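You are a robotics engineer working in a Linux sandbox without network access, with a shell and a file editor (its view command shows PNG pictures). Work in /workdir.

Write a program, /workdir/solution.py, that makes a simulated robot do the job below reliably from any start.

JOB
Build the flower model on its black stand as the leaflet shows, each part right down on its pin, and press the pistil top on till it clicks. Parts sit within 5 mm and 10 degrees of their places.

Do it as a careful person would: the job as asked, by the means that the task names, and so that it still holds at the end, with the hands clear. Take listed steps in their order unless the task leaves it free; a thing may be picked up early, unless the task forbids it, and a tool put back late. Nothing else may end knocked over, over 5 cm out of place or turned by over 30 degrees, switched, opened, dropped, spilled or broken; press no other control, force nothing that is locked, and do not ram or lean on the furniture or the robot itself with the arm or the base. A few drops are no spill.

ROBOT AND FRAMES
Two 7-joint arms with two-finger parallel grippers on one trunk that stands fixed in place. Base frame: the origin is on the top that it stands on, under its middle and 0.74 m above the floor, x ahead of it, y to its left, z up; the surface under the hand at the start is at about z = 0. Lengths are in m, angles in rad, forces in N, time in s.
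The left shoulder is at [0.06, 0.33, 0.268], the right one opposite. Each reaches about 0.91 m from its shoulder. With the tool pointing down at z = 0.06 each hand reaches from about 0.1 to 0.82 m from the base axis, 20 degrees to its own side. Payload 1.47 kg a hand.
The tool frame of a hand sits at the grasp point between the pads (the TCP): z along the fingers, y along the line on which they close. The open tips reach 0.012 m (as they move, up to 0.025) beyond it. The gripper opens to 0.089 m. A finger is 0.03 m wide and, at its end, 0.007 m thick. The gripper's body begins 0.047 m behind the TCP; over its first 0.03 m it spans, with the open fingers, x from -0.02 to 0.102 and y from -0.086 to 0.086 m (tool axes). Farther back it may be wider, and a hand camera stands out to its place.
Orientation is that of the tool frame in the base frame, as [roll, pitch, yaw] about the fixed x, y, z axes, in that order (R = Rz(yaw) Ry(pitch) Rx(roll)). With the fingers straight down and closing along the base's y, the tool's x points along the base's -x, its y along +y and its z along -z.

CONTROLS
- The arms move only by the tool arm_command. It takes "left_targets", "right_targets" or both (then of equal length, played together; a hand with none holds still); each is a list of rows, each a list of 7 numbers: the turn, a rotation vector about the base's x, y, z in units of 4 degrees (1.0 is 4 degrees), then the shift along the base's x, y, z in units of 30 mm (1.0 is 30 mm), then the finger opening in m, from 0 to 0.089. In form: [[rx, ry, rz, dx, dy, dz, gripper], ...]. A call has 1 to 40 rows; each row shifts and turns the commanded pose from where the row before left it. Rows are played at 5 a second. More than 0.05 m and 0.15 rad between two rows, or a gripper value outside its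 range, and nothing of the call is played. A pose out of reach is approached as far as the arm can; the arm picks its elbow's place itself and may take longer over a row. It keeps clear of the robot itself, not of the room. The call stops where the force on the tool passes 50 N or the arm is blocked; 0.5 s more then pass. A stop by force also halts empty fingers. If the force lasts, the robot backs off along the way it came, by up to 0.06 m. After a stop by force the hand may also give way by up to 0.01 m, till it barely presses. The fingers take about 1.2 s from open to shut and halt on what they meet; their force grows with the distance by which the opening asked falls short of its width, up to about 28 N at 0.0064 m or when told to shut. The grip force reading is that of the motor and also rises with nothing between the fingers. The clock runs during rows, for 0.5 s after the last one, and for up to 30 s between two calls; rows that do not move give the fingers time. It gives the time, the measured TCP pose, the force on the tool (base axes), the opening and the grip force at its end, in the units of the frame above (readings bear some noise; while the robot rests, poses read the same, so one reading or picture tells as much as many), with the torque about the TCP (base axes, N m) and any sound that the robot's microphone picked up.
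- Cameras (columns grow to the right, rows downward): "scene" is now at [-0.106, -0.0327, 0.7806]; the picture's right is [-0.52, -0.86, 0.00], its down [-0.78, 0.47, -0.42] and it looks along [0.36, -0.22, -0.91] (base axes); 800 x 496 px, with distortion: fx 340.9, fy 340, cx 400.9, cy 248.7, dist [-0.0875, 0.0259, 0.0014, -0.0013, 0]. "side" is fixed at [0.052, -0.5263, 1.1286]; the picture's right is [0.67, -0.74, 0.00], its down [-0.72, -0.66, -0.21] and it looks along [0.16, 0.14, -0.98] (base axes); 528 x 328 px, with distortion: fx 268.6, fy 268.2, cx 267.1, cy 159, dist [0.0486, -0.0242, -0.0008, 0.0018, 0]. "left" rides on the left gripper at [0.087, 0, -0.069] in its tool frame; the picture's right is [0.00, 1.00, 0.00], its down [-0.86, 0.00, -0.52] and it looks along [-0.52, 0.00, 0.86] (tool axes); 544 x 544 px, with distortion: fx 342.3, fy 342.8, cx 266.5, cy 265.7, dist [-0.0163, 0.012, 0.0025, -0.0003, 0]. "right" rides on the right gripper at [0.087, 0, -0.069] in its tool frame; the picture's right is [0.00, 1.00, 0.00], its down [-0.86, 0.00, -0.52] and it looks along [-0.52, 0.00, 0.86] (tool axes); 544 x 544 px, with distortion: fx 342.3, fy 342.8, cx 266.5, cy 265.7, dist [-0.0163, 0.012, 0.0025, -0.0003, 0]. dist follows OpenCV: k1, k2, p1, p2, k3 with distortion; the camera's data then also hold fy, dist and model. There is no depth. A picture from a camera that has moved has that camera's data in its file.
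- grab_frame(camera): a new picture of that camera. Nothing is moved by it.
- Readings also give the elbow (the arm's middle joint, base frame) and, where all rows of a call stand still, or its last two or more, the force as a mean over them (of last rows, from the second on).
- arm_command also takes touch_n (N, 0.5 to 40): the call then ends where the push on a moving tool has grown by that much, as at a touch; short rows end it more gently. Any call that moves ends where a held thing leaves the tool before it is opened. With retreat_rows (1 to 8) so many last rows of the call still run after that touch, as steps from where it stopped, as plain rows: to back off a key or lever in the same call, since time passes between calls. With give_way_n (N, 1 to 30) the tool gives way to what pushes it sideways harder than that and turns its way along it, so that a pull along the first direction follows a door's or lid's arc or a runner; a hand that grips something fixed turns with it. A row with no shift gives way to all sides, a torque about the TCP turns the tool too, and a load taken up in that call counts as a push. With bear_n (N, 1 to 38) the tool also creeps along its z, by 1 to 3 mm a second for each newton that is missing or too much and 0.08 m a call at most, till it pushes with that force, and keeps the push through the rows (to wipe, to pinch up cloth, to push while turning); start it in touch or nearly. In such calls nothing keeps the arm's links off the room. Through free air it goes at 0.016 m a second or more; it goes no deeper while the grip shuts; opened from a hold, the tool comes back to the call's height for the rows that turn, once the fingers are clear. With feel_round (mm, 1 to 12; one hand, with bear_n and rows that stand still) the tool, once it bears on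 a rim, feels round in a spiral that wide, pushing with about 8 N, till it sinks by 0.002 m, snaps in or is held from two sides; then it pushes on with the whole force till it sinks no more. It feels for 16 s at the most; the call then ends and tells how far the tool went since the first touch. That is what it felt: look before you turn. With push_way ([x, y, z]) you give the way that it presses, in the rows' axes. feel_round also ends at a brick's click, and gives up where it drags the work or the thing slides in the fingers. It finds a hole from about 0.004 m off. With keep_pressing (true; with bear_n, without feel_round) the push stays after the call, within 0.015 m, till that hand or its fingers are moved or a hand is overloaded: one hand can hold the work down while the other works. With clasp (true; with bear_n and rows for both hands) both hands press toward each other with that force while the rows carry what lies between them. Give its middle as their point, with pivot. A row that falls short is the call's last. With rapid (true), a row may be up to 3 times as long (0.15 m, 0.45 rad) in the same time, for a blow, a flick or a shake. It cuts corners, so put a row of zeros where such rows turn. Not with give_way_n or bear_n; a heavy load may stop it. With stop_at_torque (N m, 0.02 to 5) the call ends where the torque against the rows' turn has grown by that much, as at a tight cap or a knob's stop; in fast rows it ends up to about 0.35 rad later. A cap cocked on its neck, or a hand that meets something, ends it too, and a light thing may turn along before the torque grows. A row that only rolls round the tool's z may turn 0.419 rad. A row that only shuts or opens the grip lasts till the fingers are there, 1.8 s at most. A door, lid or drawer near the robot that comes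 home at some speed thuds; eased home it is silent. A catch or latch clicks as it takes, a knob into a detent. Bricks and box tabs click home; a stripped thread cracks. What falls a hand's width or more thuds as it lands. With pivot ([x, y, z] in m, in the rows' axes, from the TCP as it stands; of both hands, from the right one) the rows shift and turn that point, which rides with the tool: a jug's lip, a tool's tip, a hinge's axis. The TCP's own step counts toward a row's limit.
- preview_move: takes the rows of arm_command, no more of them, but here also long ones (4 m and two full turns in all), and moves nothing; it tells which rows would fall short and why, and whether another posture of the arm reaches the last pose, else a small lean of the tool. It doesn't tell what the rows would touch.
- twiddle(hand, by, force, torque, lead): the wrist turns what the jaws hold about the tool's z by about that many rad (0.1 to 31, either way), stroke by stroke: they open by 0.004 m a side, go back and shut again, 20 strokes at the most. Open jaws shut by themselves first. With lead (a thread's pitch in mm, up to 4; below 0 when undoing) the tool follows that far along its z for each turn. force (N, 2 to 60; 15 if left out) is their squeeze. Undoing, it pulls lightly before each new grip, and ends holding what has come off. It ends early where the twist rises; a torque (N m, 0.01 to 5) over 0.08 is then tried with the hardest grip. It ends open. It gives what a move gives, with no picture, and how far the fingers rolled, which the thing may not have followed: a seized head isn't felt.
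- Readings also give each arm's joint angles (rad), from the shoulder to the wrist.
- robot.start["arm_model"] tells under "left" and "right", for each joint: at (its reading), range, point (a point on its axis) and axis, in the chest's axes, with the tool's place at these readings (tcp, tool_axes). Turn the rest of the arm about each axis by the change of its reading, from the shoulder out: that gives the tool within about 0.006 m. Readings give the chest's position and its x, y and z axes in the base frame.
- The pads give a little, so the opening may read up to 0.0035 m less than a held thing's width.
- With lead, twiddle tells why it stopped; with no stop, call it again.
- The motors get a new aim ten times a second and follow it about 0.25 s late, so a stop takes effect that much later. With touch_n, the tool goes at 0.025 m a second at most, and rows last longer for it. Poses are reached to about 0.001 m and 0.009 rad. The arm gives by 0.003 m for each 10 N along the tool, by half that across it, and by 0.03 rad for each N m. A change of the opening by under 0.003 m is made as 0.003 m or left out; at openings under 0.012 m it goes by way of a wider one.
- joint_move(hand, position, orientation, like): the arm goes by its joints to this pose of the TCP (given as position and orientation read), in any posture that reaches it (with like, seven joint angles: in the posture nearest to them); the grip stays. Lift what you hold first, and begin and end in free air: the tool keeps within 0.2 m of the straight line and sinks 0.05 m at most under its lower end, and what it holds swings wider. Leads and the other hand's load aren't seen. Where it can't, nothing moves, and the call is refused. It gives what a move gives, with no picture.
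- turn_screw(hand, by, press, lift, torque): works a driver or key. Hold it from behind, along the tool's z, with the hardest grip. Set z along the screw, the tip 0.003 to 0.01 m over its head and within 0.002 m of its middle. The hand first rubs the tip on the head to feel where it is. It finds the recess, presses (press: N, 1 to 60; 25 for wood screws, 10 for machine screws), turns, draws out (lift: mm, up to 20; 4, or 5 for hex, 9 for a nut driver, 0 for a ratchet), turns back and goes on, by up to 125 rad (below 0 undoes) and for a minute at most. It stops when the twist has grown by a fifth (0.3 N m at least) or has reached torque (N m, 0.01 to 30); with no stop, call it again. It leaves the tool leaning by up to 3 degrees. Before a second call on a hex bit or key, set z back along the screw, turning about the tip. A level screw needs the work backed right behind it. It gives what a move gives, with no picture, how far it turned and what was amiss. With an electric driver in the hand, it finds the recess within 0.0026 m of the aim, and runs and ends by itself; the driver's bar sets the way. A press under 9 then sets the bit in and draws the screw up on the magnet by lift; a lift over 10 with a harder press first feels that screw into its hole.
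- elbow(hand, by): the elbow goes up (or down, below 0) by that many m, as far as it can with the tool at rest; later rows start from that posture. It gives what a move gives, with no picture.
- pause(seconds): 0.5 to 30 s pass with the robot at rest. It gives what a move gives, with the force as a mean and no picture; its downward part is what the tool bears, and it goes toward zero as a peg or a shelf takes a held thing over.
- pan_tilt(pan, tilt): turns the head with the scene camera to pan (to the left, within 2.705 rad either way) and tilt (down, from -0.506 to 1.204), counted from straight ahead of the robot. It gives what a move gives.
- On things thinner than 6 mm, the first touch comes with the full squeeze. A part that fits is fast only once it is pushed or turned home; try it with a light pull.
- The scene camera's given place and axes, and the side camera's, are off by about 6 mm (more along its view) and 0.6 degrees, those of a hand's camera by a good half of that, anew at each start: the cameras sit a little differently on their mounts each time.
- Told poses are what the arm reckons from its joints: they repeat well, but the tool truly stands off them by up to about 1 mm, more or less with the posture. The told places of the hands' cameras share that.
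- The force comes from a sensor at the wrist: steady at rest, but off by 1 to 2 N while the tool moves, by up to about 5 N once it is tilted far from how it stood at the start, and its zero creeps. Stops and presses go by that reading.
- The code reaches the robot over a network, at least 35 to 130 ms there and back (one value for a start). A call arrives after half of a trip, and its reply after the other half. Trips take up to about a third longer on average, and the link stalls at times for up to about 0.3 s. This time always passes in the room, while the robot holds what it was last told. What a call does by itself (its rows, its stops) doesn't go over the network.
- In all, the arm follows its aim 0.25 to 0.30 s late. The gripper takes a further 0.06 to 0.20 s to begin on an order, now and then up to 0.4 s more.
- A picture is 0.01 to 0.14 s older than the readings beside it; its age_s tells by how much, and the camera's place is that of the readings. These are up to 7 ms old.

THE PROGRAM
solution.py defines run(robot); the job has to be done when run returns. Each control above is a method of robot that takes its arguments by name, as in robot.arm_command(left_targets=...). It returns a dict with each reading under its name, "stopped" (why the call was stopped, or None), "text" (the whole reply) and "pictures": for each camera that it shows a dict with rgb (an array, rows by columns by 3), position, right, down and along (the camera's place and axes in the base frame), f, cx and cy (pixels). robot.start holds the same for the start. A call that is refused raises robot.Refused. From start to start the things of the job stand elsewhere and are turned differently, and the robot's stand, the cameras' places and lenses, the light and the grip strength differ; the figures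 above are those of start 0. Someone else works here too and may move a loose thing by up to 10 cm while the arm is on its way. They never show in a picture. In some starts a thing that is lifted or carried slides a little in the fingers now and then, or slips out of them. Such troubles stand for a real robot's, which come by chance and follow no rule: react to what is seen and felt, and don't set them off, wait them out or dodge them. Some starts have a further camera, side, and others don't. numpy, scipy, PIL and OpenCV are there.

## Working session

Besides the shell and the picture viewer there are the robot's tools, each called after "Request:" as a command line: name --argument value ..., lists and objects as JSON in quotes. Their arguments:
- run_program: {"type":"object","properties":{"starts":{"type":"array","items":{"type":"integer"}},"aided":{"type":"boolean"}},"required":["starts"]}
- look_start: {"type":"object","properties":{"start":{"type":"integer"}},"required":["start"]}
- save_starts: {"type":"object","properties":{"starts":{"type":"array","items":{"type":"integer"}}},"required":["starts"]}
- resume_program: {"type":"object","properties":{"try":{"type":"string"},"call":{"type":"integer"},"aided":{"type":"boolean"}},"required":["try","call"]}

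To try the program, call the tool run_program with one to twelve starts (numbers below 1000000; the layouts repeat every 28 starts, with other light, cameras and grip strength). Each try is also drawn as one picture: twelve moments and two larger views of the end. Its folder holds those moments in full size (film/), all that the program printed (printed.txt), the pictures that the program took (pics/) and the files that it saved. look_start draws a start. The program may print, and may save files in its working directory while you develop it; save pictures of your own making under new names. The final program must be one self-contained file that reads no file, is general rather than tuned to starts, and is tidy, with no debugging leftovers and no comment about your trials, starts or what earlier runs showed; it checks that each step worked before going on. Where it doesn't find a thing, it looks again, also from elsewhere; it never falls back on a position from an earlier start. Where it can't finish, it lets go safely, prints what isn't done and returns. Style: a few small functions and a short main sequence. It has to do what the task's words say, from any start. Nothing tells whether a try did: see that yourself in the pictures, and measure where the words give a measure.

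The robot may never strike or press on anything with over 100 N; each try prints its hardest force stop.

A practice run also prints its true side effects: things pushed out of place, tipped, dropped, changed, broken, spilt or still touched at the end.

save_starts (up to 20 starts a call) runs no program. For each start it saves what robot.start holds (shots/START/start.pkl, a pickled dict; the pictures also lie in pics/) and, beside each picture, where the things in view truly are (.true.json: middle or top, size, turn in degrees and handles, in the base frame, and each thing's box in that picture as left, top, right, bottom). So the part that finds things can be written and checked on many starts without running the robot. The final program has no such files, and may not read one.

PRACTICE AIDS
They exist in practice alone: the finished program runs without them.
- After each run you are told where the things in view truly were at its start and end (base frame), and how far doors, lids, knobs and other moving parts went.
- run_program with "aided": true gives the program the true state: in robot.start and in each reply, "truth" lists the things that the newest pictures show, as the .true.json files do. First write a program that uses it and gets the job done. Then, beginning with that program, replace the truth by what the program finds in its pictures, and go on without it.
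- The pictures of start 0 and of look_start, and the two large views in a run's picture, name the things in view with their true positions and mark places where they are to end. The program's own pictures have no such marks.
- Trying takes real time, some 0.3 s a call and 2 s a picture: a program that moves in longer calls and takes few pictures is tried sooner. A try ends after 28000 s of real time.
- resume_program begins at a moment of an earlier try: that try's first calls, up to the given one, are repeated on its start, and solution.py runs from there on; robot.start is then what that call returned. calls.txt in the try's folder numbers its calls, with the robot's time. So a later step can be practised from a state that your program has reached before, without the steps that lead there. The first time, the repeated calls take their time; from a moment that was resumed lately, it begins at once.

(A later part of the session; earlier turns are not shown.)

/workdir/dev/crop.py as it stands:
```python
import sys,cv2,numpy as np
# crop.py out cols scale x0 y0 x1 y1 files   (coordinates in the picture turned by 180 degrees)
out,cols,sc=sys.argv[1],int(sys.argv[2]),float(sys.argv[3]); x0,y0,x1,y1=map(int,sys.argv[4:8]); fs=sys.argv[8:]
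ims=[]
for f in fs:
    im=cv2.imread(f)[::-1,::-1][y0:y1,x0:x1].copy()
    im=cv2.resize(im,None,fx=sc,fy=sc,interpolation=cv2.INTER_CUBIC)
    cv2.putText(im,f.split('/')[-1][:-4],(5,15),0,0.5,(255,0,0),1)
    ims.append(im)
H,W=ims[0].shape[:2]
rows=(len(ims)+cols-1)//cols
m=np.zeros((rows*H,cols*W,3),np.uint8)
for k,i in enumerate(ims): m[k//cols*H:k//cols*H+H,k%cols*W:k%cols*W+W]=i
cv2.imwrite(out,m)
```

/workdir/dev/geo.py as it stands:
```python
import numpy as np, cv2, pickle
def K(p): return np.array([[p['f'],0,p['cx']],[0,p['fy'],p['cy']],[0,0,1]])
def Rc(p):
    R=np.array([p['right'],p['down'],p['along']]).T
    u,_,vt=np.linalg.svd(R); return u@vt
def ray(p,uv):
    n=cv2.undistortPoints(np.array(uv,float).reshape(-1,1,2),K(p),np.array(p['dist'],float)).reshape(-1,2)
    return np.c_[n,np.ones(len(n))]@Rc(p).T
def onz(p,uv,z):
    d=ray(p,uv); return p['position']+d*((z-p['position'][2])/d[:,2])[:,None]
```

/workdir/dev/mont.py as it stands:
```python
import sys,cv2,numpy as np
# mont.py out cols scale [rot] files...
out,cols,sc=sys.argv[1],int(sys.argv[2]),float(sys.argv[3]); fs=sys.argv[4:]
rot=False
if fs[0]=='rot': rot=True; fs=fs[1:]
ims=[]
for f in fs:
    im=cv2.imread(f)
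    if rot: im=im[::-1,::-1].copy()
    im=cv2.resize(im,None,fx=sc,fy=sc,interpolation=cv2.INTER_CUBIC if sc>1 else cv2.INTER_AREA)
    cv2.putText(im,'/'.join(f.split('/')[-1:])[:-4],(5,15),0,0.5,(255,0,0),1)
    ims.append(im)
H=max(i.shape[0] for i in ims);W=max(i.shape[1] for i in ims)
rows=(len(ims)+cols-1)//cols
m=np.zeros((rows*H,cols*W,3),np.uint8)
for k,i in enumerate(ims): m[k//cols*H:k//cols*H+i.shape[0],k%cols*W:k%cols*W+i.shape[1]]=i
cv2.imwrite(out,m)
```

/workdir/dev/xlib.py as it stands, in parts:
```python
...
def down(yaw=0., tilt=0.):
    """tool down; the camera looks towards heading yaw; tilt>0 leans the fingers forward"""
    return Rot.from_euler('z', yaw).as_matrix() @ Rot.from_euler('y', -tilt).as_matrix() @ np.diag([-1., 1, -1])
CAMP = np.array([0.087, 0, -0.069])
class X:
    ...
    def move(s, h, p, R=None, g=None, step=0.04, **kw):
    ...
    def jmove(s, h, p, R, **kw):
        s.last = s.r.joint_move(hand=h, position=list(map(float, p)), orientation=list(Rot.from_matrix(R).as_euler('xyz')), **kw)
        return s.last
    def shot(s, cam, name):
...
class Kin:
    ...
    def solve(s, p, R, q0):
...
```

View /workdir/my/a.png

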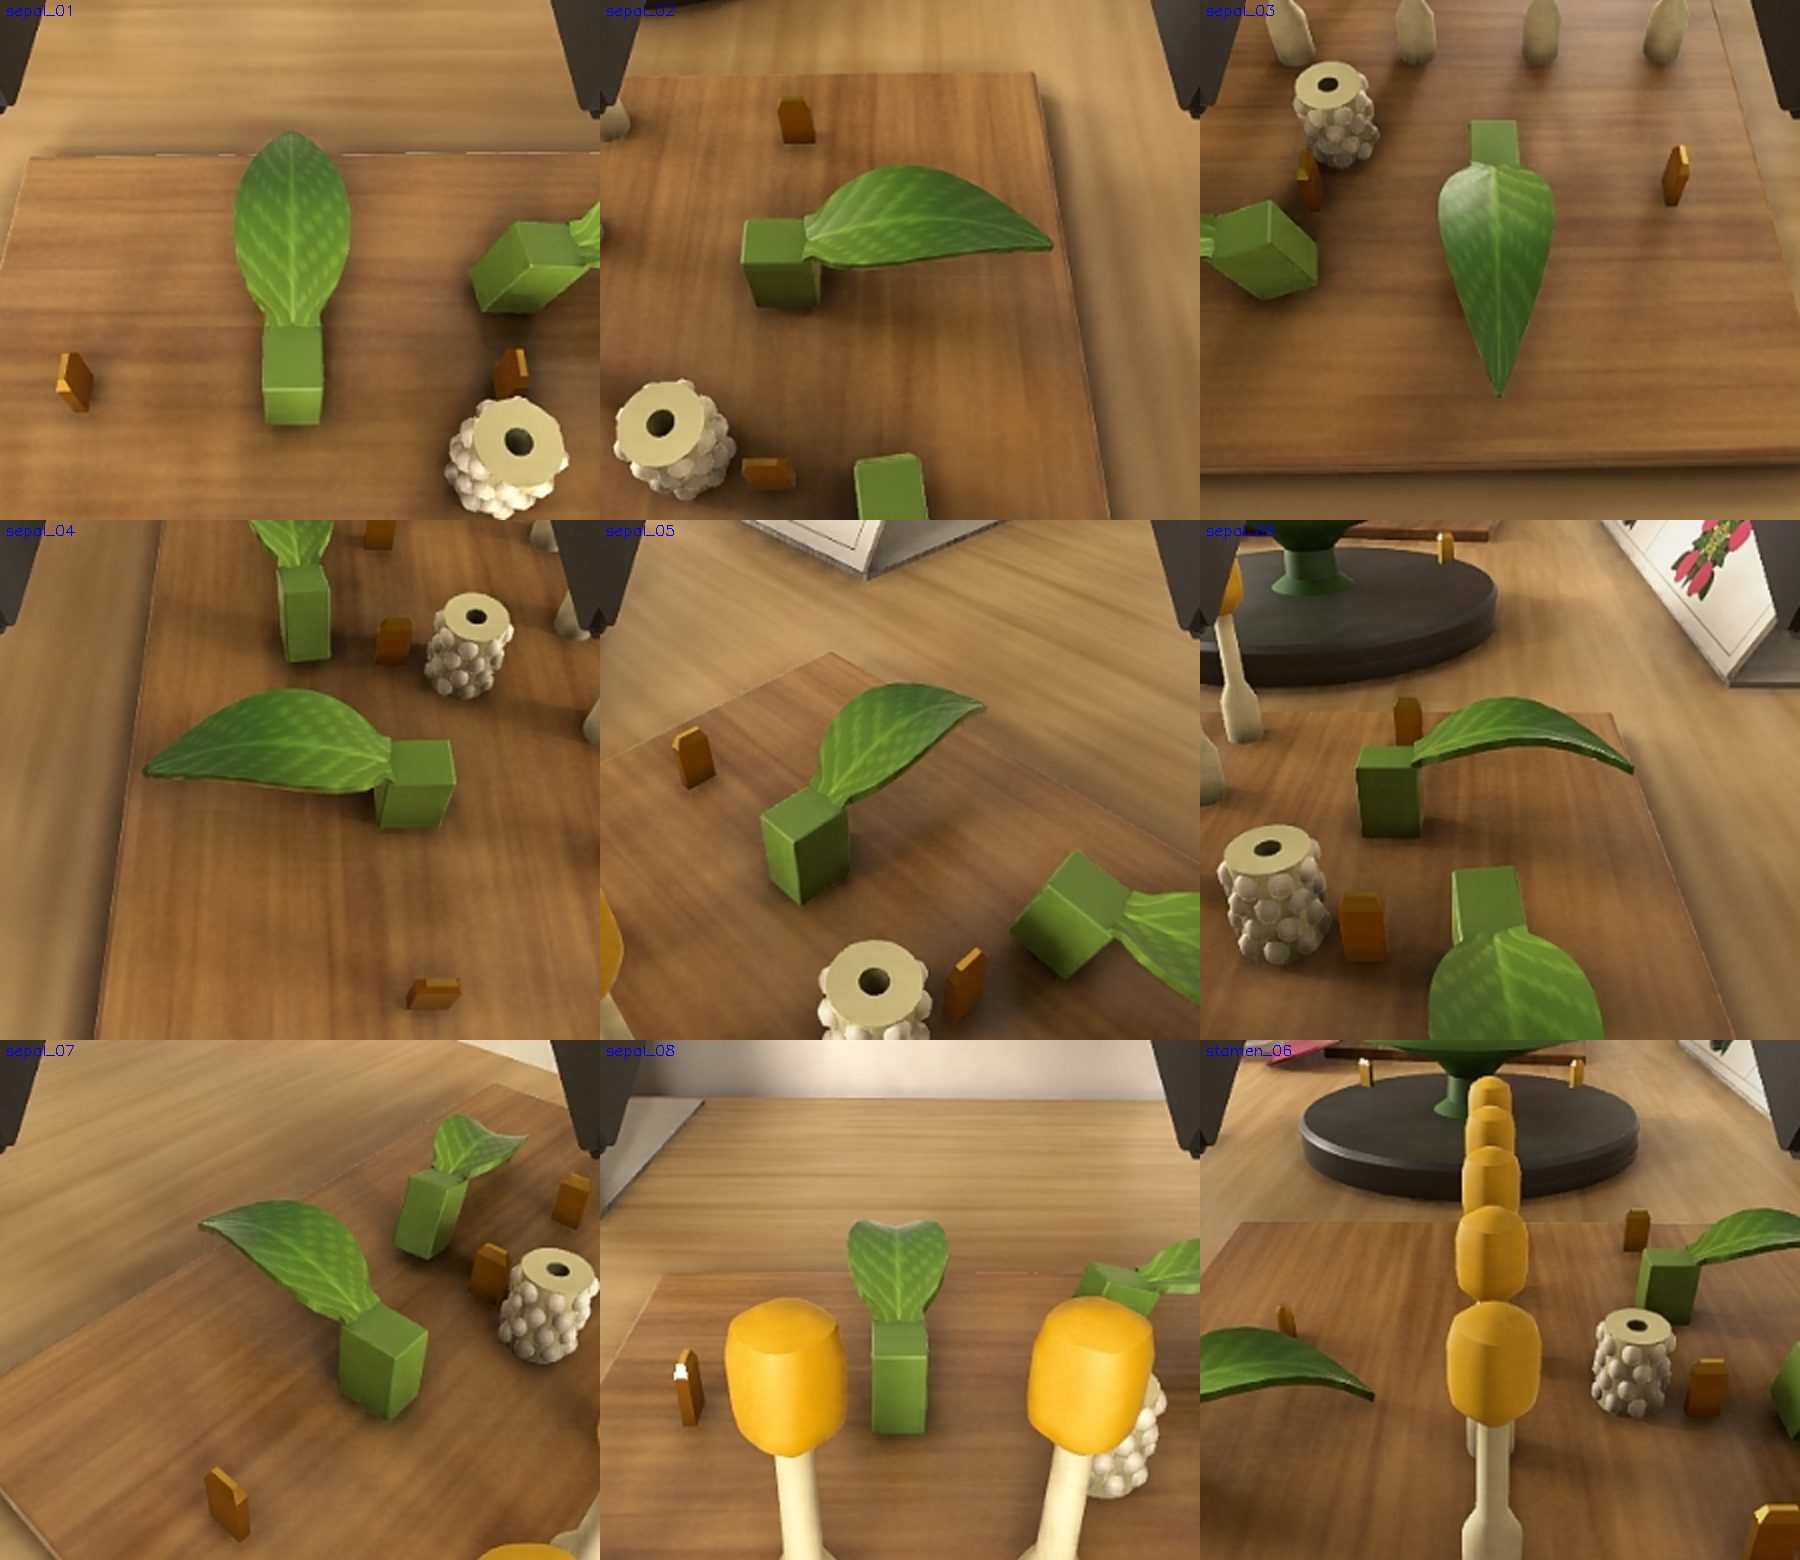

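```bash
cd /workdir; cat >> dev/xlib.py <<'EOF'

def go(x, h, p, R, name=''):
    k = Kin(x.r.start, h); q0 = np.array(x.last[h + '_joint angles'])
    q = k.solve(np.array(p, float), R, q0)
    if q is None:
        print(name, 'no ik'); return False
    try:
        x.jmove(h, p, R, like=list(q))
    except x.r.Refused as e:
        print(name, 'refused', e); return False
    return True
def camgo(x, h, target, dist, yaw, tilt):
    R = down(yaw, tilt); al = R @ np.array([-0.5176, 0, 0.8556])
    return go(x, h, np.array(target) - al * dist - R @ CAMP, R)
def grip(x, h, g):
    x.grip[h] = g
    x.last = x.r.arm_command(**{h + '_targets': [[0, 0, 0, 0, 0, 0, g]] * 3})
    print('grip', h, g, x.last[h + '_opening'], x.last[h + '_grip_force'], x.last['clock'])
def roll(R, a): return R @ Rot.from_euler('z', a).as_matrix()
EOF
cat dev/xlib.py > solution.py; cat >> solution.py <<'EOF'

def run(robot):
    x = X(robot)
    x.move('left', [0.30, 0.45, 0.36], down(0))
    go(x, 'right', [0.47, -0.2, 0.25], down(1.57))
    x.move('right', [0.49, -0.07, 0.25], down(1.57))
    x.move('right', [0.47, -0.07, 0.06], down(1.57))
    go(x, 'right', [0.47, -0.07, 0.2], down(1.57))
    go(x, 'right', [0.18, -0.10, 0.2], down(1.57))
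    for g in [0.089, 0.07, 0.05, 0.035, 0.02, 0.012, 0.0]:
        x.move('right', [0.18, -0.10, 0.04], down(1.57), g=g)
        grip(x, 'right', g)
        x.shot('right', f'own_{int(g*1000):02d}')
        r = x.move('right', [0.18, -0.10, 0.005], step=0.002, touch_n=3)
        print('touch', g, r['right_position'], r['right_ft_force'], r['right_opening'])
        r = x.last = robot.pause(seconds=0.5)
        print('   ', r['right_position'], r['right_ft_force'], r['right_opening'])
    print(r['text'])
    x.move('right', [0.18, -0.10, 0.2], down(1.57), g=0.089)
    R = down(1.57, 1.57)
    T = np.array([0.33, 0.12, 0.25])
    go(x, 'right', T - [0, 0.15, -0.05], R)
    x.move('right', T, R)
    for a in [0, 1.57, 3.14, -1.57]:
        if go(x, 'right', T, roll(R, a), a):
            for n, (t, d) in enumerate([(T - [0, 0.05, 0], 0.27)]):
                if camgo(x, 'left', t, d, -1.57, -0.54):
                    x.shot('left', f'grip_{a:.0f}_{n}_open')
                    grip(x, 'right', 0.013); x.shot('left', f'grip_{a:.0f}_{n}_13')
                    grip(x, 'right', 0.045); x.shot('left', f'grip_{a:.0f}_{n}_45')
                    grip(x, 'right', 0.089)
EOF
```

```text
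(no output)
```

Request:
run_program --starts '[12]'

```text
start 12: the program ran to its end; ended at 112 s after 76 calls; force stops 0; side effects: none; picture: runs/005_start12/film.png
truly, at the start (base frame, m): flower model stand middle [0.318, 0.051, 0.058], turned -178.0 degrees; model leaf middle [0.367, 0.478, 0.029], turned -5.0 degrees; model leaf middle [0.241, -0.328, 0.009], turned 110.0 degrees; narrow sepal middle [0.271, -0.228, 0.02], turned 29.0 degrees; model petal middle [0.254, 0.489, 0.036], turned -5.0 degrees; stamen middle [0.331, -0.111, 0.042], turned -89.0 degrees; narrow sepal middle [0.418, -0.164, 0.027], turned 1.0 degrees; model petal middle [0.246, 0.406, 0.036], turned -5.0 degrees; stamen middle [0.332, -0.15, 0.042], turned -89.0 degrees; narrow sepal middle [0.377, -0.32, 0.014], turned 88.0 degrees; model petal middle [0.184, 0.274, 0.011], turned -169.0 degrees; stamen middle [0.333, -0.189, 0.042], turned -89.0 degrees; narrow sepal middle [0.42, -0.248, 0.02], turned -82.0 degrees; model petal middle [0.361, 0.395, 0.036], turned -5.0 degrees; stamen middle [0.334, -0.228, 0.042], turned -89.0 degrees; narrow sepal middle [0.093, -0.027, 0.01], turned -141.0 degrees
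truly, at the end (base frame, m): flower model stand middle [0.318, 0.051, 0.058], turned -178.0 degrees; model leaf middle [0.367, 0.478, 0.029], turned -5.0 degrees; model leaf middle [0.241, -0.328, 0.009], turned 110.0 degrees; narrow sepal middle [0.271, -0.228, 0.02], turned 29.0 degrees; model petal middle [0.254, 0.489, 0.036], turned -5.0 degrees; stamen middle [0.331, -0.111, 0.042], turned -89.0 degrees; narrow sepal middle [0.418, -0.164, 0.026], turned 1.0 degrees; model petal middle [0.246, 0.406, 0.036], turned -5.0 degrees; stamen middle [0.332, -0.15, 0.042], turned -89.0 degrees; narrow sepal middle [0.377, -0.319, 0.014], turned 88.0 degrees; model petal middle [0.184, 0.274, 0.011], turned -169.0 degrees; stamen middle [0.333, -0.189, 0.042], turned -89.0 degrees; narrow sepal middle [0.42, -0.248, 0.02], turned -82.0 degrees; model petal middle [0.361, 0.395, 0.036], turned -5.0 degrees; stamen middle [0.334, -0.228, 0.042], turned -89.0 degrees; narrow sepal middle [0.093, -0.027, 0.01], turned -141.0 degrees
[ 0.     -0.0003  0.0001] 0.12 None [0.913, -0.291, 0.22, 2.986, 0.148, 0.445, 2.562]
grip right 0.012 0.012 0.1 49.1
move right [ 0.18  -0.1    0.005] err [0.0002 0.0004 0.0199] 0.0 stopped in row 10 (right hand): the force on the tool changed by as much as was asked; the commanded pose now lies on the row's line, as far along as the tool got [0.897, -0.209, 0.234, 2.988, 0.14, 0.363, 2.569]
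touch 0.012 [0.1802, -0.0996, 0.0249] [-0.1, -0.4, 1.3] 0.012
    [0.1801, -0.0996, 0.0249] [0.0, 0.1, 0.3] 0.012
move right [ 0.18 -0.1   0.04] err [-0.0006 -0.0004  0.0004] 0.12 None [0.908, -0.295, 0.229, 2.988, 0.155, 0.447, 2.559]
grip right 0.0 0.0 21.4 55.2
move right [ 0.18  -0.1    0.005] err [0.     0.0001 0.0189] 0.0 stopped in row 11 (right hand): the force on the tool changed by as much as was asked; the commanded pose now lies on the row's line, as far along as the tool got [0.89, -0.206, 0.243, 2.988, 0.143, 0.358, 2.566]
touch 0.0 [0.18, -0.0999, 0.0239] [-0.3, -0.2, 0.4] 0.0
    [0.18, -0.0999, 0.0239] [-0.3, 0.0, 0.2] 0.0
clock: 59.1
left_position: [0.3001, 0.4497, 0.36]
left_orientation: [-3.141, 0.0, 3.141]
left_ft_force: [0.0, 0.1, -0.1]
left_mean force: [-0.02, 0.11, 0.0]
left_wrist_torque: [0.01, -0.01, 0.01]
left_opening: 0.0887
left_grip_force: 0.1
left_joint angles: [0.827, -1.08, -0.628, 2.206, -0.574, 1.871, -2.833]
left_elbow: [-0.079, 0.5262, 0.444]
right_position: [0.18, -0.0999, 0.0239]
right_orientation: [3.14, 0.0, -1.573]
right_ft_force: [-0.3, 0.0, 0.2]
right_mean force: [-0.27, 0.02, 0.42]
right_wrist_torque: [0.0, -0.02, 0.0]
right_opening: 0.0
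right_grip_force: 20.3
right_joint angles: [0.89, -0.206, 0.243, 2.99, 0.145, 0.358, 2.566]
right_elbow: [0.0441, -0.3299, 0.565]
chest position: [-0.0002, -0.0, 0.2681]
chest axes: [[1.0, 0.0, 0.0], [0.0, 1.0, 0.0], [0.0, 0.0, 1.0]]
head pan, tilt: [0.241, 1.136]
move right [ 0.18 -0.1   0.2 ] err [-0.0006 -0.0008  0.0003] 0.6 None [0.895, -0.77, 0.18, 2.752, 0.131, 1.148, 2.548]
move right [0.33 0.12 0.25] err [-0.001  -0.0003  0.0005] 0.32 None [0.628, 0.014, 0.084, 2.543, 2.199, 1.206, 0.463]
grip right 0.013 0.0125 0.0 75.6
grip right 0.045 0.0445 0.1 77.5
grip right 0.089 0.0887 0.1 79.5
grip right 0.013 0.0125 0.1 85.3
grip right 0.045 0.0445 0.1 87.2
grip right 0.089 0.0887 0.1 89.0
grip right 0.013 0.0132 0.2 98.4
grip right 0.045 0.0452 0.1 100.3
grip right 0.089 0.0887 0.0 102.3
grip right 0.013 0.0127 0.1 107.9
grip right 0.045 0.0447 0.0 109.8
grip right 0.089 0.0887 0.0 111.8
```

```bash
cd /workdir; R=runs/005_start12; grep -E '^touch|^    ' $R/printed.txt | cut -c1-200;  python3 dev/mont.py my/a.png 4 0.85 rot $R/own_{89,45,35,12,00}.png $R/grip_*_open.png $R/grip_{0,2}_0_{13,45}.png 2>&1 | tail -1 ; python3 dev/mont.py my/a.png 4 0.85 rot $R/own_{89,35,12,00}.png $R/grip_*_open.png $R/grip_{0,2}_0_{13,45}.png
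```

```text
touch 0.089 [0.1801, -0.0996, 0.0219] [0.4, -0.3, 0.6] 0.0887
    [0.1801, -0.0996, 0.022] [0.3, -0.3, 0.3] 0.0887
touch 0.07 [0.1796, -0.0999, 0.0206] [0.1, 0.2, 0.0] 0.07
    [0.1797, -0.0997, 0.0207] [-0.1, 0.1, -0.1] 0.07
touch 0.05 [0.1804, -0.1, 0.0228] [0.0, 0.1, 0.3] 0.05
    [0.1805, -0.1, 0.0228] [-0.2, 0.2, 0.5] 0.05
touch 0.035 [0.1799, -0.1, 0.0245] [-0.1, 0.1, 0.6] 0.0348
    [0.1799, -0.1, 0.0245] [0.0, 0.1, 0.6] 0.0348
touch 0.02 [0.18, -0.1, 0.0249] [0.0, -0.2, 1.0] 0.02
    [0.18, -0.1, 0.0249] [0.0, 0.1, 0.2] 0.02
touch 0.012 [0.1802, -0.0996, 0.0249] [-0.1, -0.4, 1.3] 0.012
    [0.1801, -0.0996, 0.0249] [0.0, 0.1, 0.3] 0.012
touch 0.0 [0.18, -0.0999, 0.0239] [-0.3, -0.2, 0.4] 0.0
    [0.18, -0.0999, 0.0239] [-0.3, 0.0, 0.2] 0.0
TypeError: 'NoneType' object is not subscriptable
```

View /workdir/my/a.png

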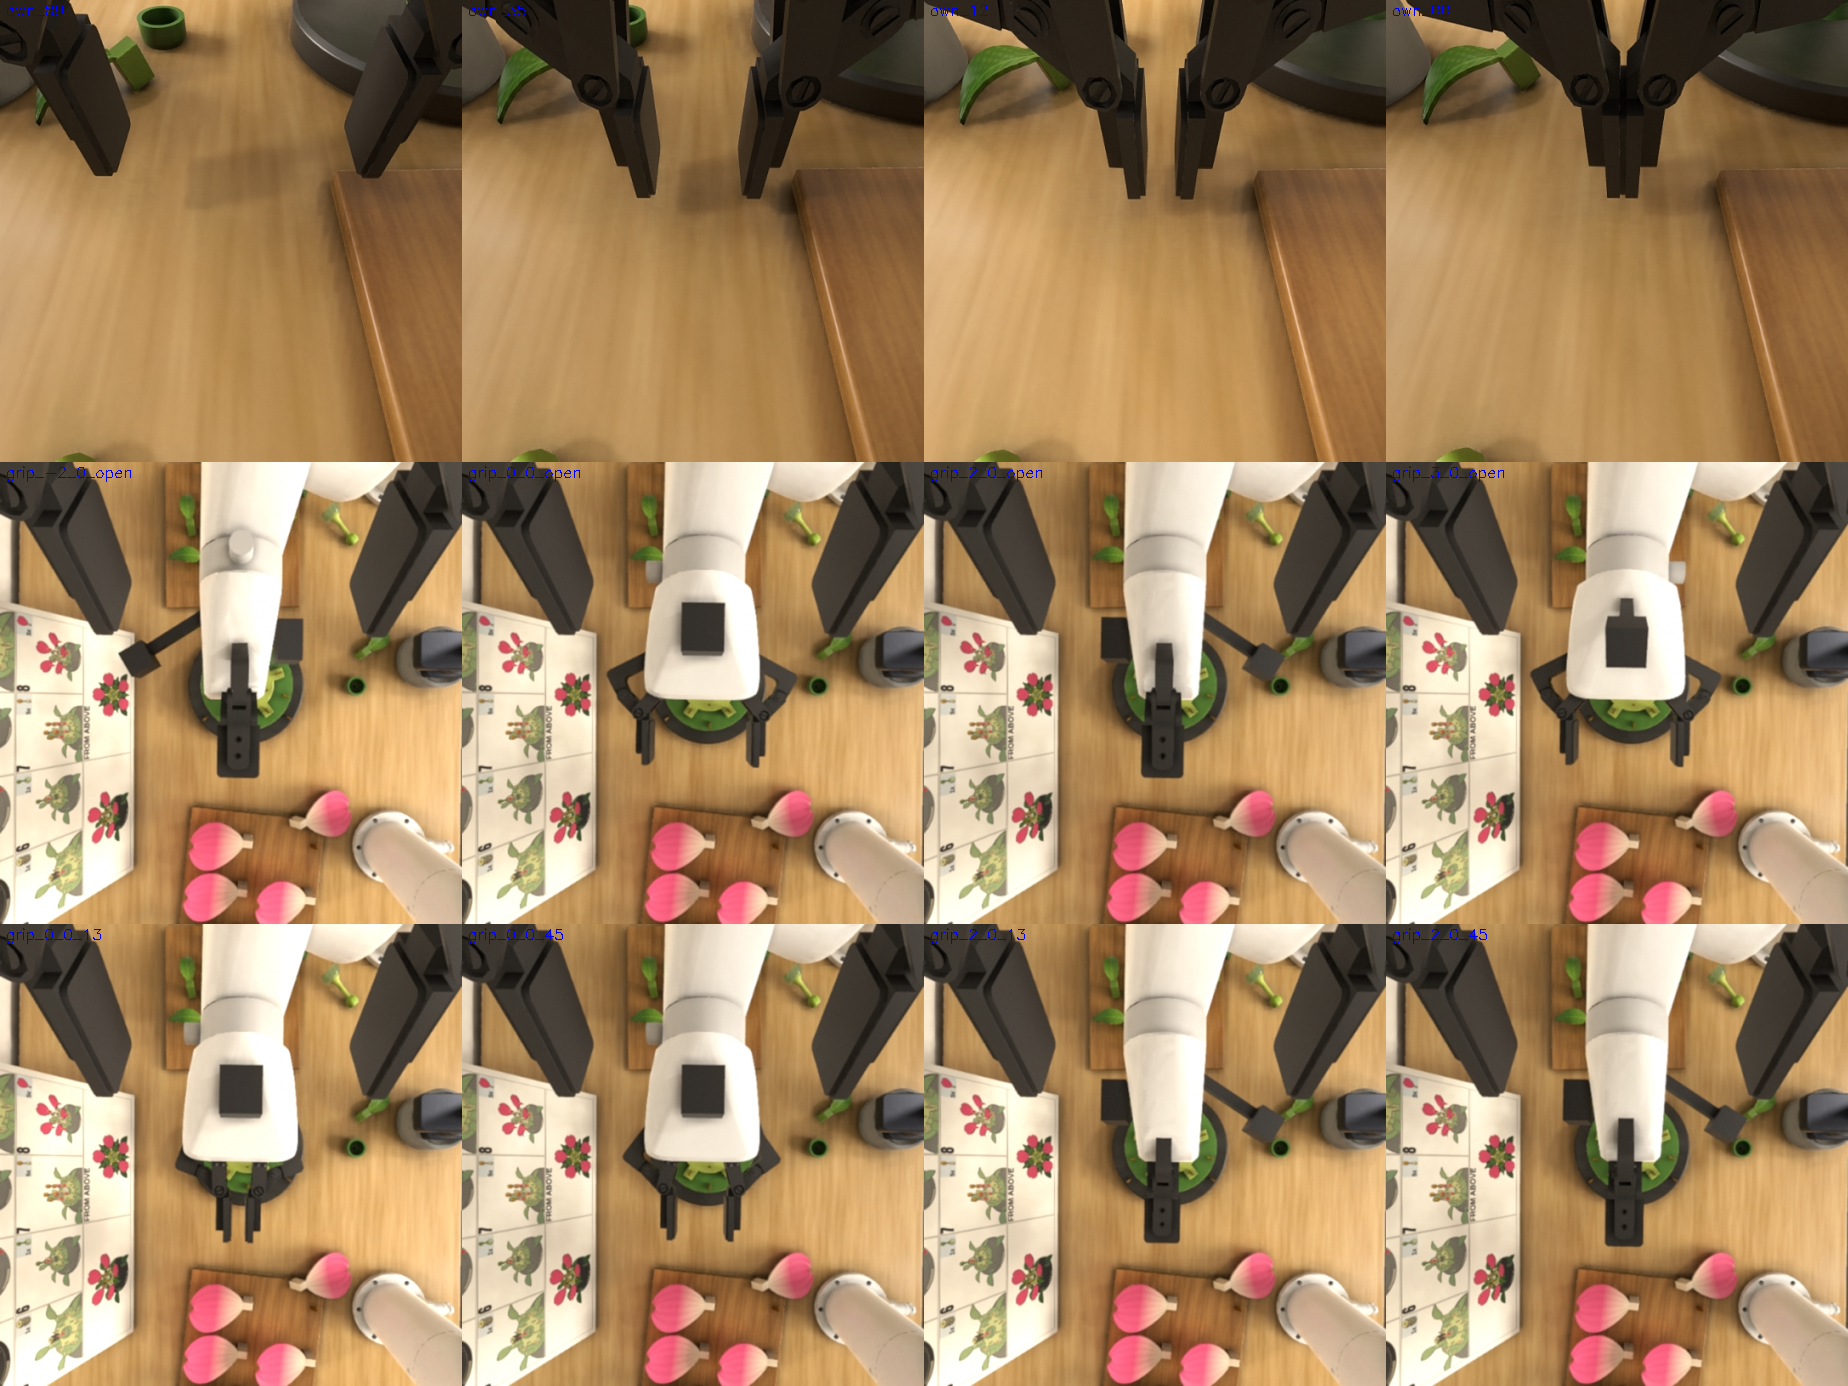

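```bash
cd /workdir
cat > dev/ba.py <<'EOF'
import sys,glob,pickle,numpy as np,cv2
sys.path.insert(0,'/workdir/dev')
from geo import *
from scipy.spatial.transform import Rotation as Rot
from scipy.optimize import least_squares
from scipy.sparse import lil_matrix
def tracks(pics, masks=None, tol=9):
    sift=cv2.SIFT_create(contrastThreshold=0.01)
    F=[]
    for p in pics:
        g=cv2.cvtColor(p['rgb'],cv2.COLOR_RGB2GRAY)
        g=cv2.resize(g,None,fx=2,fy=2,interpolation=cv2.INTER_CUBIC)
        m=np.full(g.shape,255,np.uint8); m[620:,:320]=0; m[620:,780:]=0; m[1020:]=0
        k,d=sift.detectAndCompute(g,m)
        F.append((np.array([q.pt for q in k])/2-0.25-0.125,d))
    par={}
    def find(a):
        while par.setdefault(a,a)!=a: a=par[a]
        return a
    bf=cv2.BFMatcher()
    for i in range(len(pics)):
        for j in range(i):
            m=bf.knnMatch(F[i][1],F[j][1],k=2)
            m=[(a.queryIdx,a.trainIdx) for a,b in m if a.distance<0.7*b.distance]
            if len(m)<8: continue
            m=np.array(m)
            a=ray(pics[i],F[i][0][m[:,0]]); b=ray(pics[j],F[j][0][m[:,1]])
            a/=np.linalg.norm(a,axis=1)[:,None]; b/=np.linalg.norm(b,axis=1)[:,None]
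            n=np.cross(a,b); t=pics[j]['position']-pics[i]['position']
            dist=np.abs(n@t)/np.linalg.norm(n,axis=1)
            for (u,v),ok in zip(m,dist<0.012):
                if ok: par[find((i,u))]=find((j,v))
    G={}
    for a in list(par): G.setdefault(find(a),[]).append(a)
    T=[]
    for g in G.values():
        if len({a[0] for a in g})==len(g): T.append([(i,F[i][0][u]) for i,u in g])
    return T
def tri(P,D):
    A=np.zeros((3,3));b=np.zeros(3)
    for p,d in zip(P,D):
        d=d/np.linalg.norm(d); M=np.eye(3)-np.outer(d,d); A+=M; b+=M@p
    return np.linalg.solve(A+1e-9*np.eye(3),b), np.linalg.eigvalsh(A)[0]
def proj(Xc,k):
    f,fy,cx,cy,k1,k2,p1,p2=k
    x=Xc[:,0]/Xc[:,2];y=Xc[:,1]/Xc[:,2];r=x*x+y*y;s=1+k1*r+k2*r*r
    return np.c_[f*(x*s+2*p1*x*y+p2*(r+2*x*x))+cx,fy*(y*s+p1*(r+2*y*y)+2*p2*x*y)+cy]
def ba(pics,free_k=True,sv=(0.0005,0.001)):
    T=tracks(pics)
    X=[];obs=[]
    for t in T:
        x,c=tri([pics[i]['position'] for i,_ in t],[ray(pics[i],u)[0] for i,u in t])
        if c<0.02 or not(-0.03<x[2]<0.35): continue
        obs+=[(i,len(X),*u) for i,u in t]; X.append(x)
    X=np.array(X);obs=np.array(obs);n=len(pics)
    P0=np.array([p['position'] for p in pics]);R0=np.array([Rc(p) for p in pics])
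    p=pics[0];k0=np.array([p['f'],p['fy'],p['cx'],p['cy'],*p['dist'][:4]])
    def cams(z):
        V=z[10:10+6*n].reshape(n,6)
        R=Rot.from_rotvec(V[:,3:]).as_matrix()@R0@Rot.from_rotvec(z[3:6]).as_matrix()
        k=k0.copy(); k[:2]*=1+z[6]; k[2]+=z[7]*340; k[3]+=z[8]*340; k[4]+=z[9]
        return P0+R0@z[:3]+V[:,:3],R,k,V
    z=np.r_[np.zeros(10+6*n),X.ravel()]
    for rnd,thr in enumerate([4,1.5,1.0,None]):
        I=obs[:,0].astype(int);J=obs[:,1].astype(int)
        def res(z):
            P,R,k,V=cams(z);Xs=z[10+6*n:].reshape(-1,3)
            Xc=np.einsum('nji,nj->ni',R[I],Xs[J]-P[I])
            return np.r_[(proj(Xc,k)-obs[:,2:]).ravel(),(V/np.repeat(sv,3)*0.4).ravel(),z[6:10]*(10 if free_k else 1e6)]
        S=lil_matrix((2*len(obs)+6*n+4,len(z)),dtype=int)
        for a in range(len(obs)):
            S[2*a:2*a+2,:10]=1;S[2*a:2*a+2,10+6*I[a]:16+6*I[a]]=1;S[2*a:2*a+2,10+6*n+3*J[a]:13+6*n+3*J[a]]=1
        for a in range(6*n): S[2*len(obs)+a,10+a]=1
        for a in range(4): S[2*len(obs)+6*n+a,6+a]=1
        from scipy.optimize._numdiff import approx_derivative,group_columns
        import scipy.sparse as sp, scipy.sparse.linalg as sl
        gr=group_columns(S)
        for it in range(8):
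            r=res(z);Jm=approx_derivative(res,z,method='2-point',abs_step=1e-7,sparsity=(S,gr))
            w=np.ones(len(r));e=np.linalg.norm(r[:2*len(obs)].reshape(-1,2),axis=1);w[:2*len(obs)]=np.repeat(1/(1+(e/(3 if rnd==0 and it<4 else 0.6))**2),2)
            H=Jm.T@sp.diags(w)@Jm
            z=z-sl.spsolve((H+sp.eye(len(z))*1.0).tocsc(),Jm.T@(w*r))
        e=np.linalg.norm(res(z)[:2*len(obs)].reshape(-1,2),axis=1)
        if thr: obs=obs[e<thr]
    P,R,k,V=cams(z)
    print(len(obs),'obs median',np.median(e),'dt',np.round(z[:3]*1000,2),'dr',np.round(np.degrees(z[3:6]),3),'k',np.round(k,4))
    print('view corr rms mm',np.round(V[:,:3].std(0)*1000,2),'deg',np.round(np.degrees(V[:,3:].std(0)),3))
    return P,R,k,z,V,z[10+6*n:].reshape(-1,3)[np.unique(obs[:,1].astype(int))]
if __name__=='__main__':
    fs=sorted(glob.glob(sys.argv[1]+'/*.pkl')); pics=[pickle.load(open(f,'rb'))['pic'] for f in fs]
    ba(pics,True)
    P,R,k,z,V,X=ba(pics,False)
    for f,v in zip(fs,V): print(f.split('/')[-1],np.round(v[:3]*1000,2),np.round(np.degrees(v[3:]),2))
    print(np.histogram(X[:,2],np.arange(-0.004,0.015,0.001)))
    pickle.dump({f:(p,r) for f,p,r in zip(fs,P,R)},open(sys.argv[1]+'/ba.pk','wb'))
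EOF
python3 -c "
import sys; sys.path.insert(0,'dev')
from geo import *
from scipy.spatial.transform import Rotation as Rot
for s in range(8):
    d=pickle.load(open(f'shots/{s}/start.pkl','rb'))
    for c in ('left','right'):
        p=d['pictures'][c]; R=Rot.from_euler('xyz',d[c+'_orientation']).as_matrix()
        print(s,c,np.round(R.T@(p['position']-d[c+'_position']),4),np.round(R.T@p['along'],3),np.round(R.T@p['right'],3))
"; time python3 dev/ba.py runs/004_start12
```

```text
0 left [ 0.0863  0.0003 -0.0698] [-0.517  0.001  0.856] [ 0.001  1.    -0.   ]
0 right [ 0.0856 -0.0005 -0.0688] [-0.518  0.001  0.855] [ 0.002  1.    -0.   ]
1 left [ 0.0867  0.0003 -0.07  ] [-0.516 -0.001  0.856] [-0.001  1.     0.   ]
1 right [ 0.086   0.0006 -0.0685] [-0.517 -0.001  0.856] [-0.     1.     0.002]
2 left [ 0.0866  0.0003 -0.0702] [-0.516 -0.001  0.856] [0.    1.    0.001]
2 right [ 0.0853  0.0005 -0.0686] [-0.516 -0.001  0.857] [-0.001  1.     0.001]
3 left [ 0.0869  0.0002 -0.0702] [-0.517  0.001  0.856] [ 0.001  1.    -0.   ]
3 right [ 0.0862  0.0012 -0.0685] [-0.517 -0.     0.856] [0.001 1.    0.001]
4 left [ 0.0871 -0.0002 -0.0703] [-0.517 -0.001  0.856] [-0.001  1.     0.001]
4 right [ 0.0885  0.0009 -0.0682] [-0.518 -0.001  0.855] [-0.002  1.     0.001]
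5 left [ 0.0865  0.0002 -0.0701] [-0.517 -0.001  0.856] [0.001 1.    0.002]
5 right [ 0.0852  0.0003 -0.0686] [-0.517 -0.     0.856] [0.    1.    0.001]
6 left [ 0.0871 -0.0001 -0.0701] [-0.517  0.     0.856] [-0.001  1.    -0.001]
6 right [ 0.0877  0.0008 -0.0686] [-0.518  0.     0.856] [0. 1. 0.]
7 left [ 0.0865 -0.0003 -0.0701] [-0.518 -0.     0.856] [-0.  1.  0.]
7 right [ 0.0883 -0.0006 -0.0684] [-0.518 -0.002  0.855] [-0.001  1.     0.002]
Still running in the background as job /tmp/bash_jobs.1000/ac9650158bf5 (pid 1209).
```

```bash
kill -- -$(cat /tmp/bash_jobs.1000/ac9650158bf5/pid); cat /tmp/bash_jobs.1000/ac9650158bf5/stdout | tail -5; cd /workdir; python3 -c "
import sys,glob; sys.path.insert(0,'dev')
from geo import *
from scipy.spatial.transform import Rotation as Rot
for f in sorted(glob.glob('runs/004_start12/*.pkl'))[::2]:
    d=pickle.load(open(f,'rb')); c='right'
    p=d['pic']; R=Rot.from_euler('xyz',d[c+'_orientation']).as_matrix()
    print(f[-12:],np.round(R.T@(p['position']-d[c+'_position']),4),np.round(R.T@p['along'],3),np.round(R.T@p['right'],3), np.round(p['position']-d[c+'_position']-R@[0.087,0,-0.069],4), d[c+'_joint angles'])
import cv2,time
t=time.time()
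g=cv2.resize(cv2.cvtColor(p['rgb'],cv2.COLOR_RGB2GRAY),None,fx=2,fy=2)
print(len(cv2.SIFT_create(contrastThreshold=0.01).detect(g)),time.time()-t)
"
```

```text
stand_15.pkl [ 0.05 -0.02  0.43] [ 0.07 -0.01  0.02]
(array([ 12,  23,  42,  53,  31,  14,  15,  14,  12,  10,  18,  21, 121,
       629,  95,  26,  26,  15]), array([-0.004, -0.003, -0.002, -0.001,  0.   ,  0.001,  0.002,  0.003,
        0.004,  0.005,  0.006,  0.007,  0.008,  0.009,  0.01 ,  0.011,
        0.012,  0.013,  0.014]))
sepal_01.pkl [ 0.0856 -0.0006 -0.0685] [-0.518 -0.001  0.855] [0.    1.    0.002] [ 0.0014 -0.0006 -0.0005] [0.534, -0.017, -0.106, 2.491, -0.003, 0.665, -2.716]
sepal_03.pkl [ 0.0876  0.0013 -0.0683] [-0.517  0.001  0.856] [-0.     1.    -0.001] [ 0.0006 -0.0013 -0.0007] [0.417, -0.037, 0.019, 2.512, 0.009, 0.665, 0.436]
sepal_05.pkl [ 0.0867 -0.0015 -0.0684] [-0.515  0.001  0.857] [ 0.     1.    -0.001] [ 0.0014 -0.0007 -0.0005] [0.4, -0.225, 0.009, 2.798, 0.375, 0.311, 2.407]
sepal_07.pkl [ 0.0854  0.0003 -0.0686] [-0.516  0.001  0.856] [0.001 1.    0.   ] [ 0.0013 -0.001   0.0001] [0.606, -0.07, 0.002, 2.555, -0.487, 0.667, -1.347]
tamen_00.pkl [ 0.0855 -0.0007 -0.0689] [-0.517 -0.001  0.856] [0.001 1.    0.002] [ 0.0012 -0.0007 -0.0008] [0.398, 0.19, -0.108, 2.211, 0.175, 1.272, -2.951]
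tamen_02.pkl [ 0.0873 -0.0012 -0.0687] [-0.516  0.001  0.857] [ 0.     1.    -0.001] [ 0.0012 -0.0003 -0.0003] [0.414, -0.363, 0.045, 2.78, 0.023, 0.726, 2.011]
tamen_04.pkl [ 0.0861  0.0009 -0.0685] [-0.519 -0.001  0.855] [0.003 1.    0.003] [ 0.0009 -0.0009 -0.0005] [0.346, -0.377, 0.089, 2.794, 0.052, 0.724, -1.176]
tamen_07.pkl [ 0.086  -0.0003 -0.0681] [-0.517  0.001  0.856] [0.002 1.    0.001] [ 0.0006 -0.0011 -0.0005] [0.714, -0.421, -0.033, 2.827, -0.461, 0.766, -1.316]
stand_01.pkl [ 0.087  -0.001  -0.0675] [-0.516  0.001  0.857] [ 0.001  1.    -0.001] [ 0.001  -0.0008 -0.0013] [1.052, 0.531, 0.105, 1.452, -0.26, 1.665, 2.772]
stand_03.pkl [ 0.0855  0.001  -0.0692] [-0.518 -0.001  0.855] [0.    1.    0.001] [ 0.001  -0.0014 -0.0006] [0.887, -0.274, -0.052, 2.604, 0.724, 0.52, -1.326]
stand_06.pkl [ 0.0873 -0.0009 -0.0685] [-0.516  0.001  0.857] [-0.     1.    -0.001] [ 0.0009 -0.0003 -0.0005] [0.801, -0.028, 0.154, 2.197, 0.003, 0.972, 2.525]
stand_08.pkl [ 0.0876  0.0009 -0.0685] [-0.518  0.002  0.855] [ 0.002  1.    -0.001] [ 0.0006 -0.0009 -0.0005] [0.782, 0.044, 0.166, 2.112, -0.007, 0.988, 0.953]
stand_10.pkl [ 0.0854  0.0005 -0.0685] [-0.517  0.     0.856] [0.002 1.    0.001] [ 0.0015 -0.0008 -0.0005] [0.775, 0.024, 0.237, 2.136, -0.012, 0.979, -1.316]
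stand_12.pkl [ 0.0873 -0.0015 -0.069 ] [-0.516  0.001  0.857] [ 0.001  1.    -0.001] [ 0.0014 -0.0008 -0.0002] [1.059, -0.531, -0.124, 2.946, 0.546, 0.169, 2.365]
stand_14.pkl [ 0.0884 -0.0004 -0.0692] [-0.516 -0.001  0.857] [-0.001  1.     0.   ] [ 0.0009 -0.001  -0.0006] [0.599, -0.105, -0.059, 2.423, 0.778, 0.918, 1.164]
3116 0.26613712310791016bash: kill: (-1209) - No such process
```

```bash
cat /tmp/bash_jobs.1000/ac9650158bf5/stdout | tail -42 | head -36; cat /tmp/bash_jobs.1000/ac9650158bf5/stderr
```

```text
7 left [ 0.0865 -0.0003 -0.0701] [-0.518 -0.     0.856] [-0.  1.  0.]
7 right [ 0.0883 -0.0006 -0.0684] [-0.518 -0.002  0.855] [-0.001  1.     0.002]
6274 obs median 0.14451967067712784 dt [-0.59 -1.14 -1.28] dr [-0.052  0.265 -0.473] k [ 3.429573e+02  3.434582e+02  2.658848e+02  2.661130e+02 -1.610000e-02
  1.200000e-02  2.500000e-03 -3.000000e-04]
view corr rms mm [0.38 0.34 0.24] deg [0.041 0.081 0.027]
6255 obs median 0.14562104572359638 dt [-0.52 -1.18 -1.02] dr [-0.006  0.334 -0.472] k [ 3.423e+02  3.428e+02  2.665e+02  2.657e+02 -1.630e-02  1.200e-02
  2.500e-03 -3.000e-04]
view corr rms mm [0.39 0.35 0.28] deg [0.042 0.083 0.031]
sepal_01.pkl [-0.47 -0.03 -0.18] [-0.01 -0.06 -0.01]
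sepal_02.pkl [-0.14 -0.03  0.32] [ 0.03  0.01 -0.03]
sepal_03.pkl [ 0.16 -0.03  0.16] [ 0.02 -0.02  0.01]
sepal_04.pkl [ 0.26  0.19 -0.08] [-0.01 -0.01 -0.03]
sepal_05.pkl [-0.09  0.06  0.52] [ 0.  0. -0.]
sepal_06.pkl [-0.13  0.05  0.  ] [ 0.02  0.02 -0.03]
sepal_07.pkl [-0.05 -0.02 -0.3 ] [-0.02 -0.   -0.03]
sepal_08.pkl [ 0.4 -0.3 -0. ] [-0.06 -0.07 -0.02]
stamen_00.pkl [-0.16  0.21  0.32] [-0.03 -0.02 -0.01]
stamen_01.pkl [ 0.02 -0.03  0.36] [-0.03  0.01  0.  ]
stamen_02.pkl [-0.1  -0.49  0.12] [0.01 0.05 0.01]
stamen_03.pkl [ 0.37 -0.09  0.14] [-0.03  0.02 -0.03]
stamen_04.pkl [ 0.2  -0.02 -0.22] [-0.   -0.09 -0.03]
stamen_06.pkl [ 0.1  -0.1   0.15] [ 0.03 -0.03 -0.02]
stamen_07.pkl [0.5  0.05 0.03] [-0.05 -0.01 -0.06]
stand_00.pkl [ 1.06 -0.66 -0.29] [ 0.1   0.35 -0.01]
stand_01.pkl [-0.69  0.43  0.25] [-0.08 -0.09  0.01]
stand_02.pkl [-0.82 -0.31 -0.35] [-0.01 -0.17 -0.02]
stand_03.pkl [-0.52  0.41 -0.03] [ 0.01 -0.05  0.04]
stand_04.pkl [-0.1   0.28 -0.01] [-0.04 -0.01  0.01]
stand_06.pkl [-0.09 -0.73  0.21] [0.03 0.   0.03]
stand_07.pkl [ 0.06 -0.56 -0.38] [ 0.05  0.11 -0.07]
stand_08.pkl [-0.28  0.4  -0.29] [-0.05 -0.02  0.01]
stand_09.pkl [0.01 0.24 0.19] [0.01 0.06 0.04]
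stand_10.pkl [-0.25 -0.28  0.23] [0.01 0.05 0.02]
stand_11.pkl [-0.11 -0.18  0.06] [-0.03 -0.06 -0.  ]
stand_12.pkl [-0.17  0.26 -0.18] [0.01 0.02 0.  ]
stand_13.pkl [ 0.96  1.01 -0.49] [0.01 0.02 0.09]

real	11m7.596s
user	11m32.540s
sys	0m22.167s
```

```bash
cd /workdir; python3 -c "
import sys,glob; sys.path.insert(0,'dev')
from geo import *
from scipy.spatial.transform import Rotation as Rot
B=pickle.load(open('runs/004_start12/ba.pk','rb'))
A=[];AR=[]
for f in B:
    d=pickle.load(open(f,'rb')); p=d['pic']; Rt=Rot.from_euler('xyz',d['right_orientation']).as_matrix()
    A.append((np.array(d['right_position']),Rt,p['position'],Rc(p),*B[f]))
good=[i for i,f in enumerate(B) if 'stand_0' not in f and 'stand_13' not in f]
for nm,w in (('tool',0),('avg',0.5),('cam',1)):
    M=[];y=[];er=[]
    Rm=Rot.from_matrix([a[1].T@a[3] for a in A]).mean().as_matrix()
    for i in good:
        pt,Rt,pc,Rcam,pb,Rb=A[i]
        R=Rot.from_matrix([Rt@Rm,Rcam]).mean([1-w+1e-9,w+1e-9]).as_matrix()
        p=(1-w)*(pt+Rt@[0.087,0,-0.069])+w*pc
        M.append(np.c_[R,np.eye(3)]);y.append(pb-p);er.append(Rot.from_matrix(R.T@Rb).as_rotvec())
    M=np.vstack(M);y=np.concatenate(y);x=np.linalg.lstsq(M,y,rcond=None)[0]
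    print(nm,np.round(x*1000,2),(y-M@x).reshape(-1,3).std(0)*1000,np.degrees(np.std(er,0)))
print(Rm, np.mean([a[1].T@(a[2]-a[0]) for a in A],0))
M=np.vstack([np.c_[a[1],np.eye(3)] for a in A]);y=np.concatenate([a[2]-a[0] for a in A]);x=np.linalg.lstsq(M,y,rcond=None)[0];print(x,(y-M@x).std())
"
```

```text
tool [-0.47 -1.18 -0.75  1.06 -0.88 -0.21] [0.13852071 0.19049202 0.29791492] [0.06714864 0.05629337 0.06768385]
avg [-0.46 -1.37 -0.74  0.56 -0.48  0.14] [0.12892972 0.15877564 0.26268897] [0.04070796 0.03682015 0.03971209]
cam [-0.45 -1.55 -0.73  0.06 -0.08  0.5 ] [0.18697069 0.18443123 0.26529823] [0.03180105 0.03004186 0.03073458]
[[ 8.81279573e-04 -8.56186385e-01 -5.16666331e-01]
 [ 9.99999608e-01  7.98089104e-04  3.83160641e-04]
 [ 8.42888452e-05 -5.16666466e-01  8.56186753e-01]] [ 0.08672186 -0.00034065 -0.06860919]
[ 8.66735444e-02 -1.78312289e-05 -6.92151882e-02  1.00888931e-03
 -8.24985063e-04 -7.27520623e-04] 0.00020082123299264664
```

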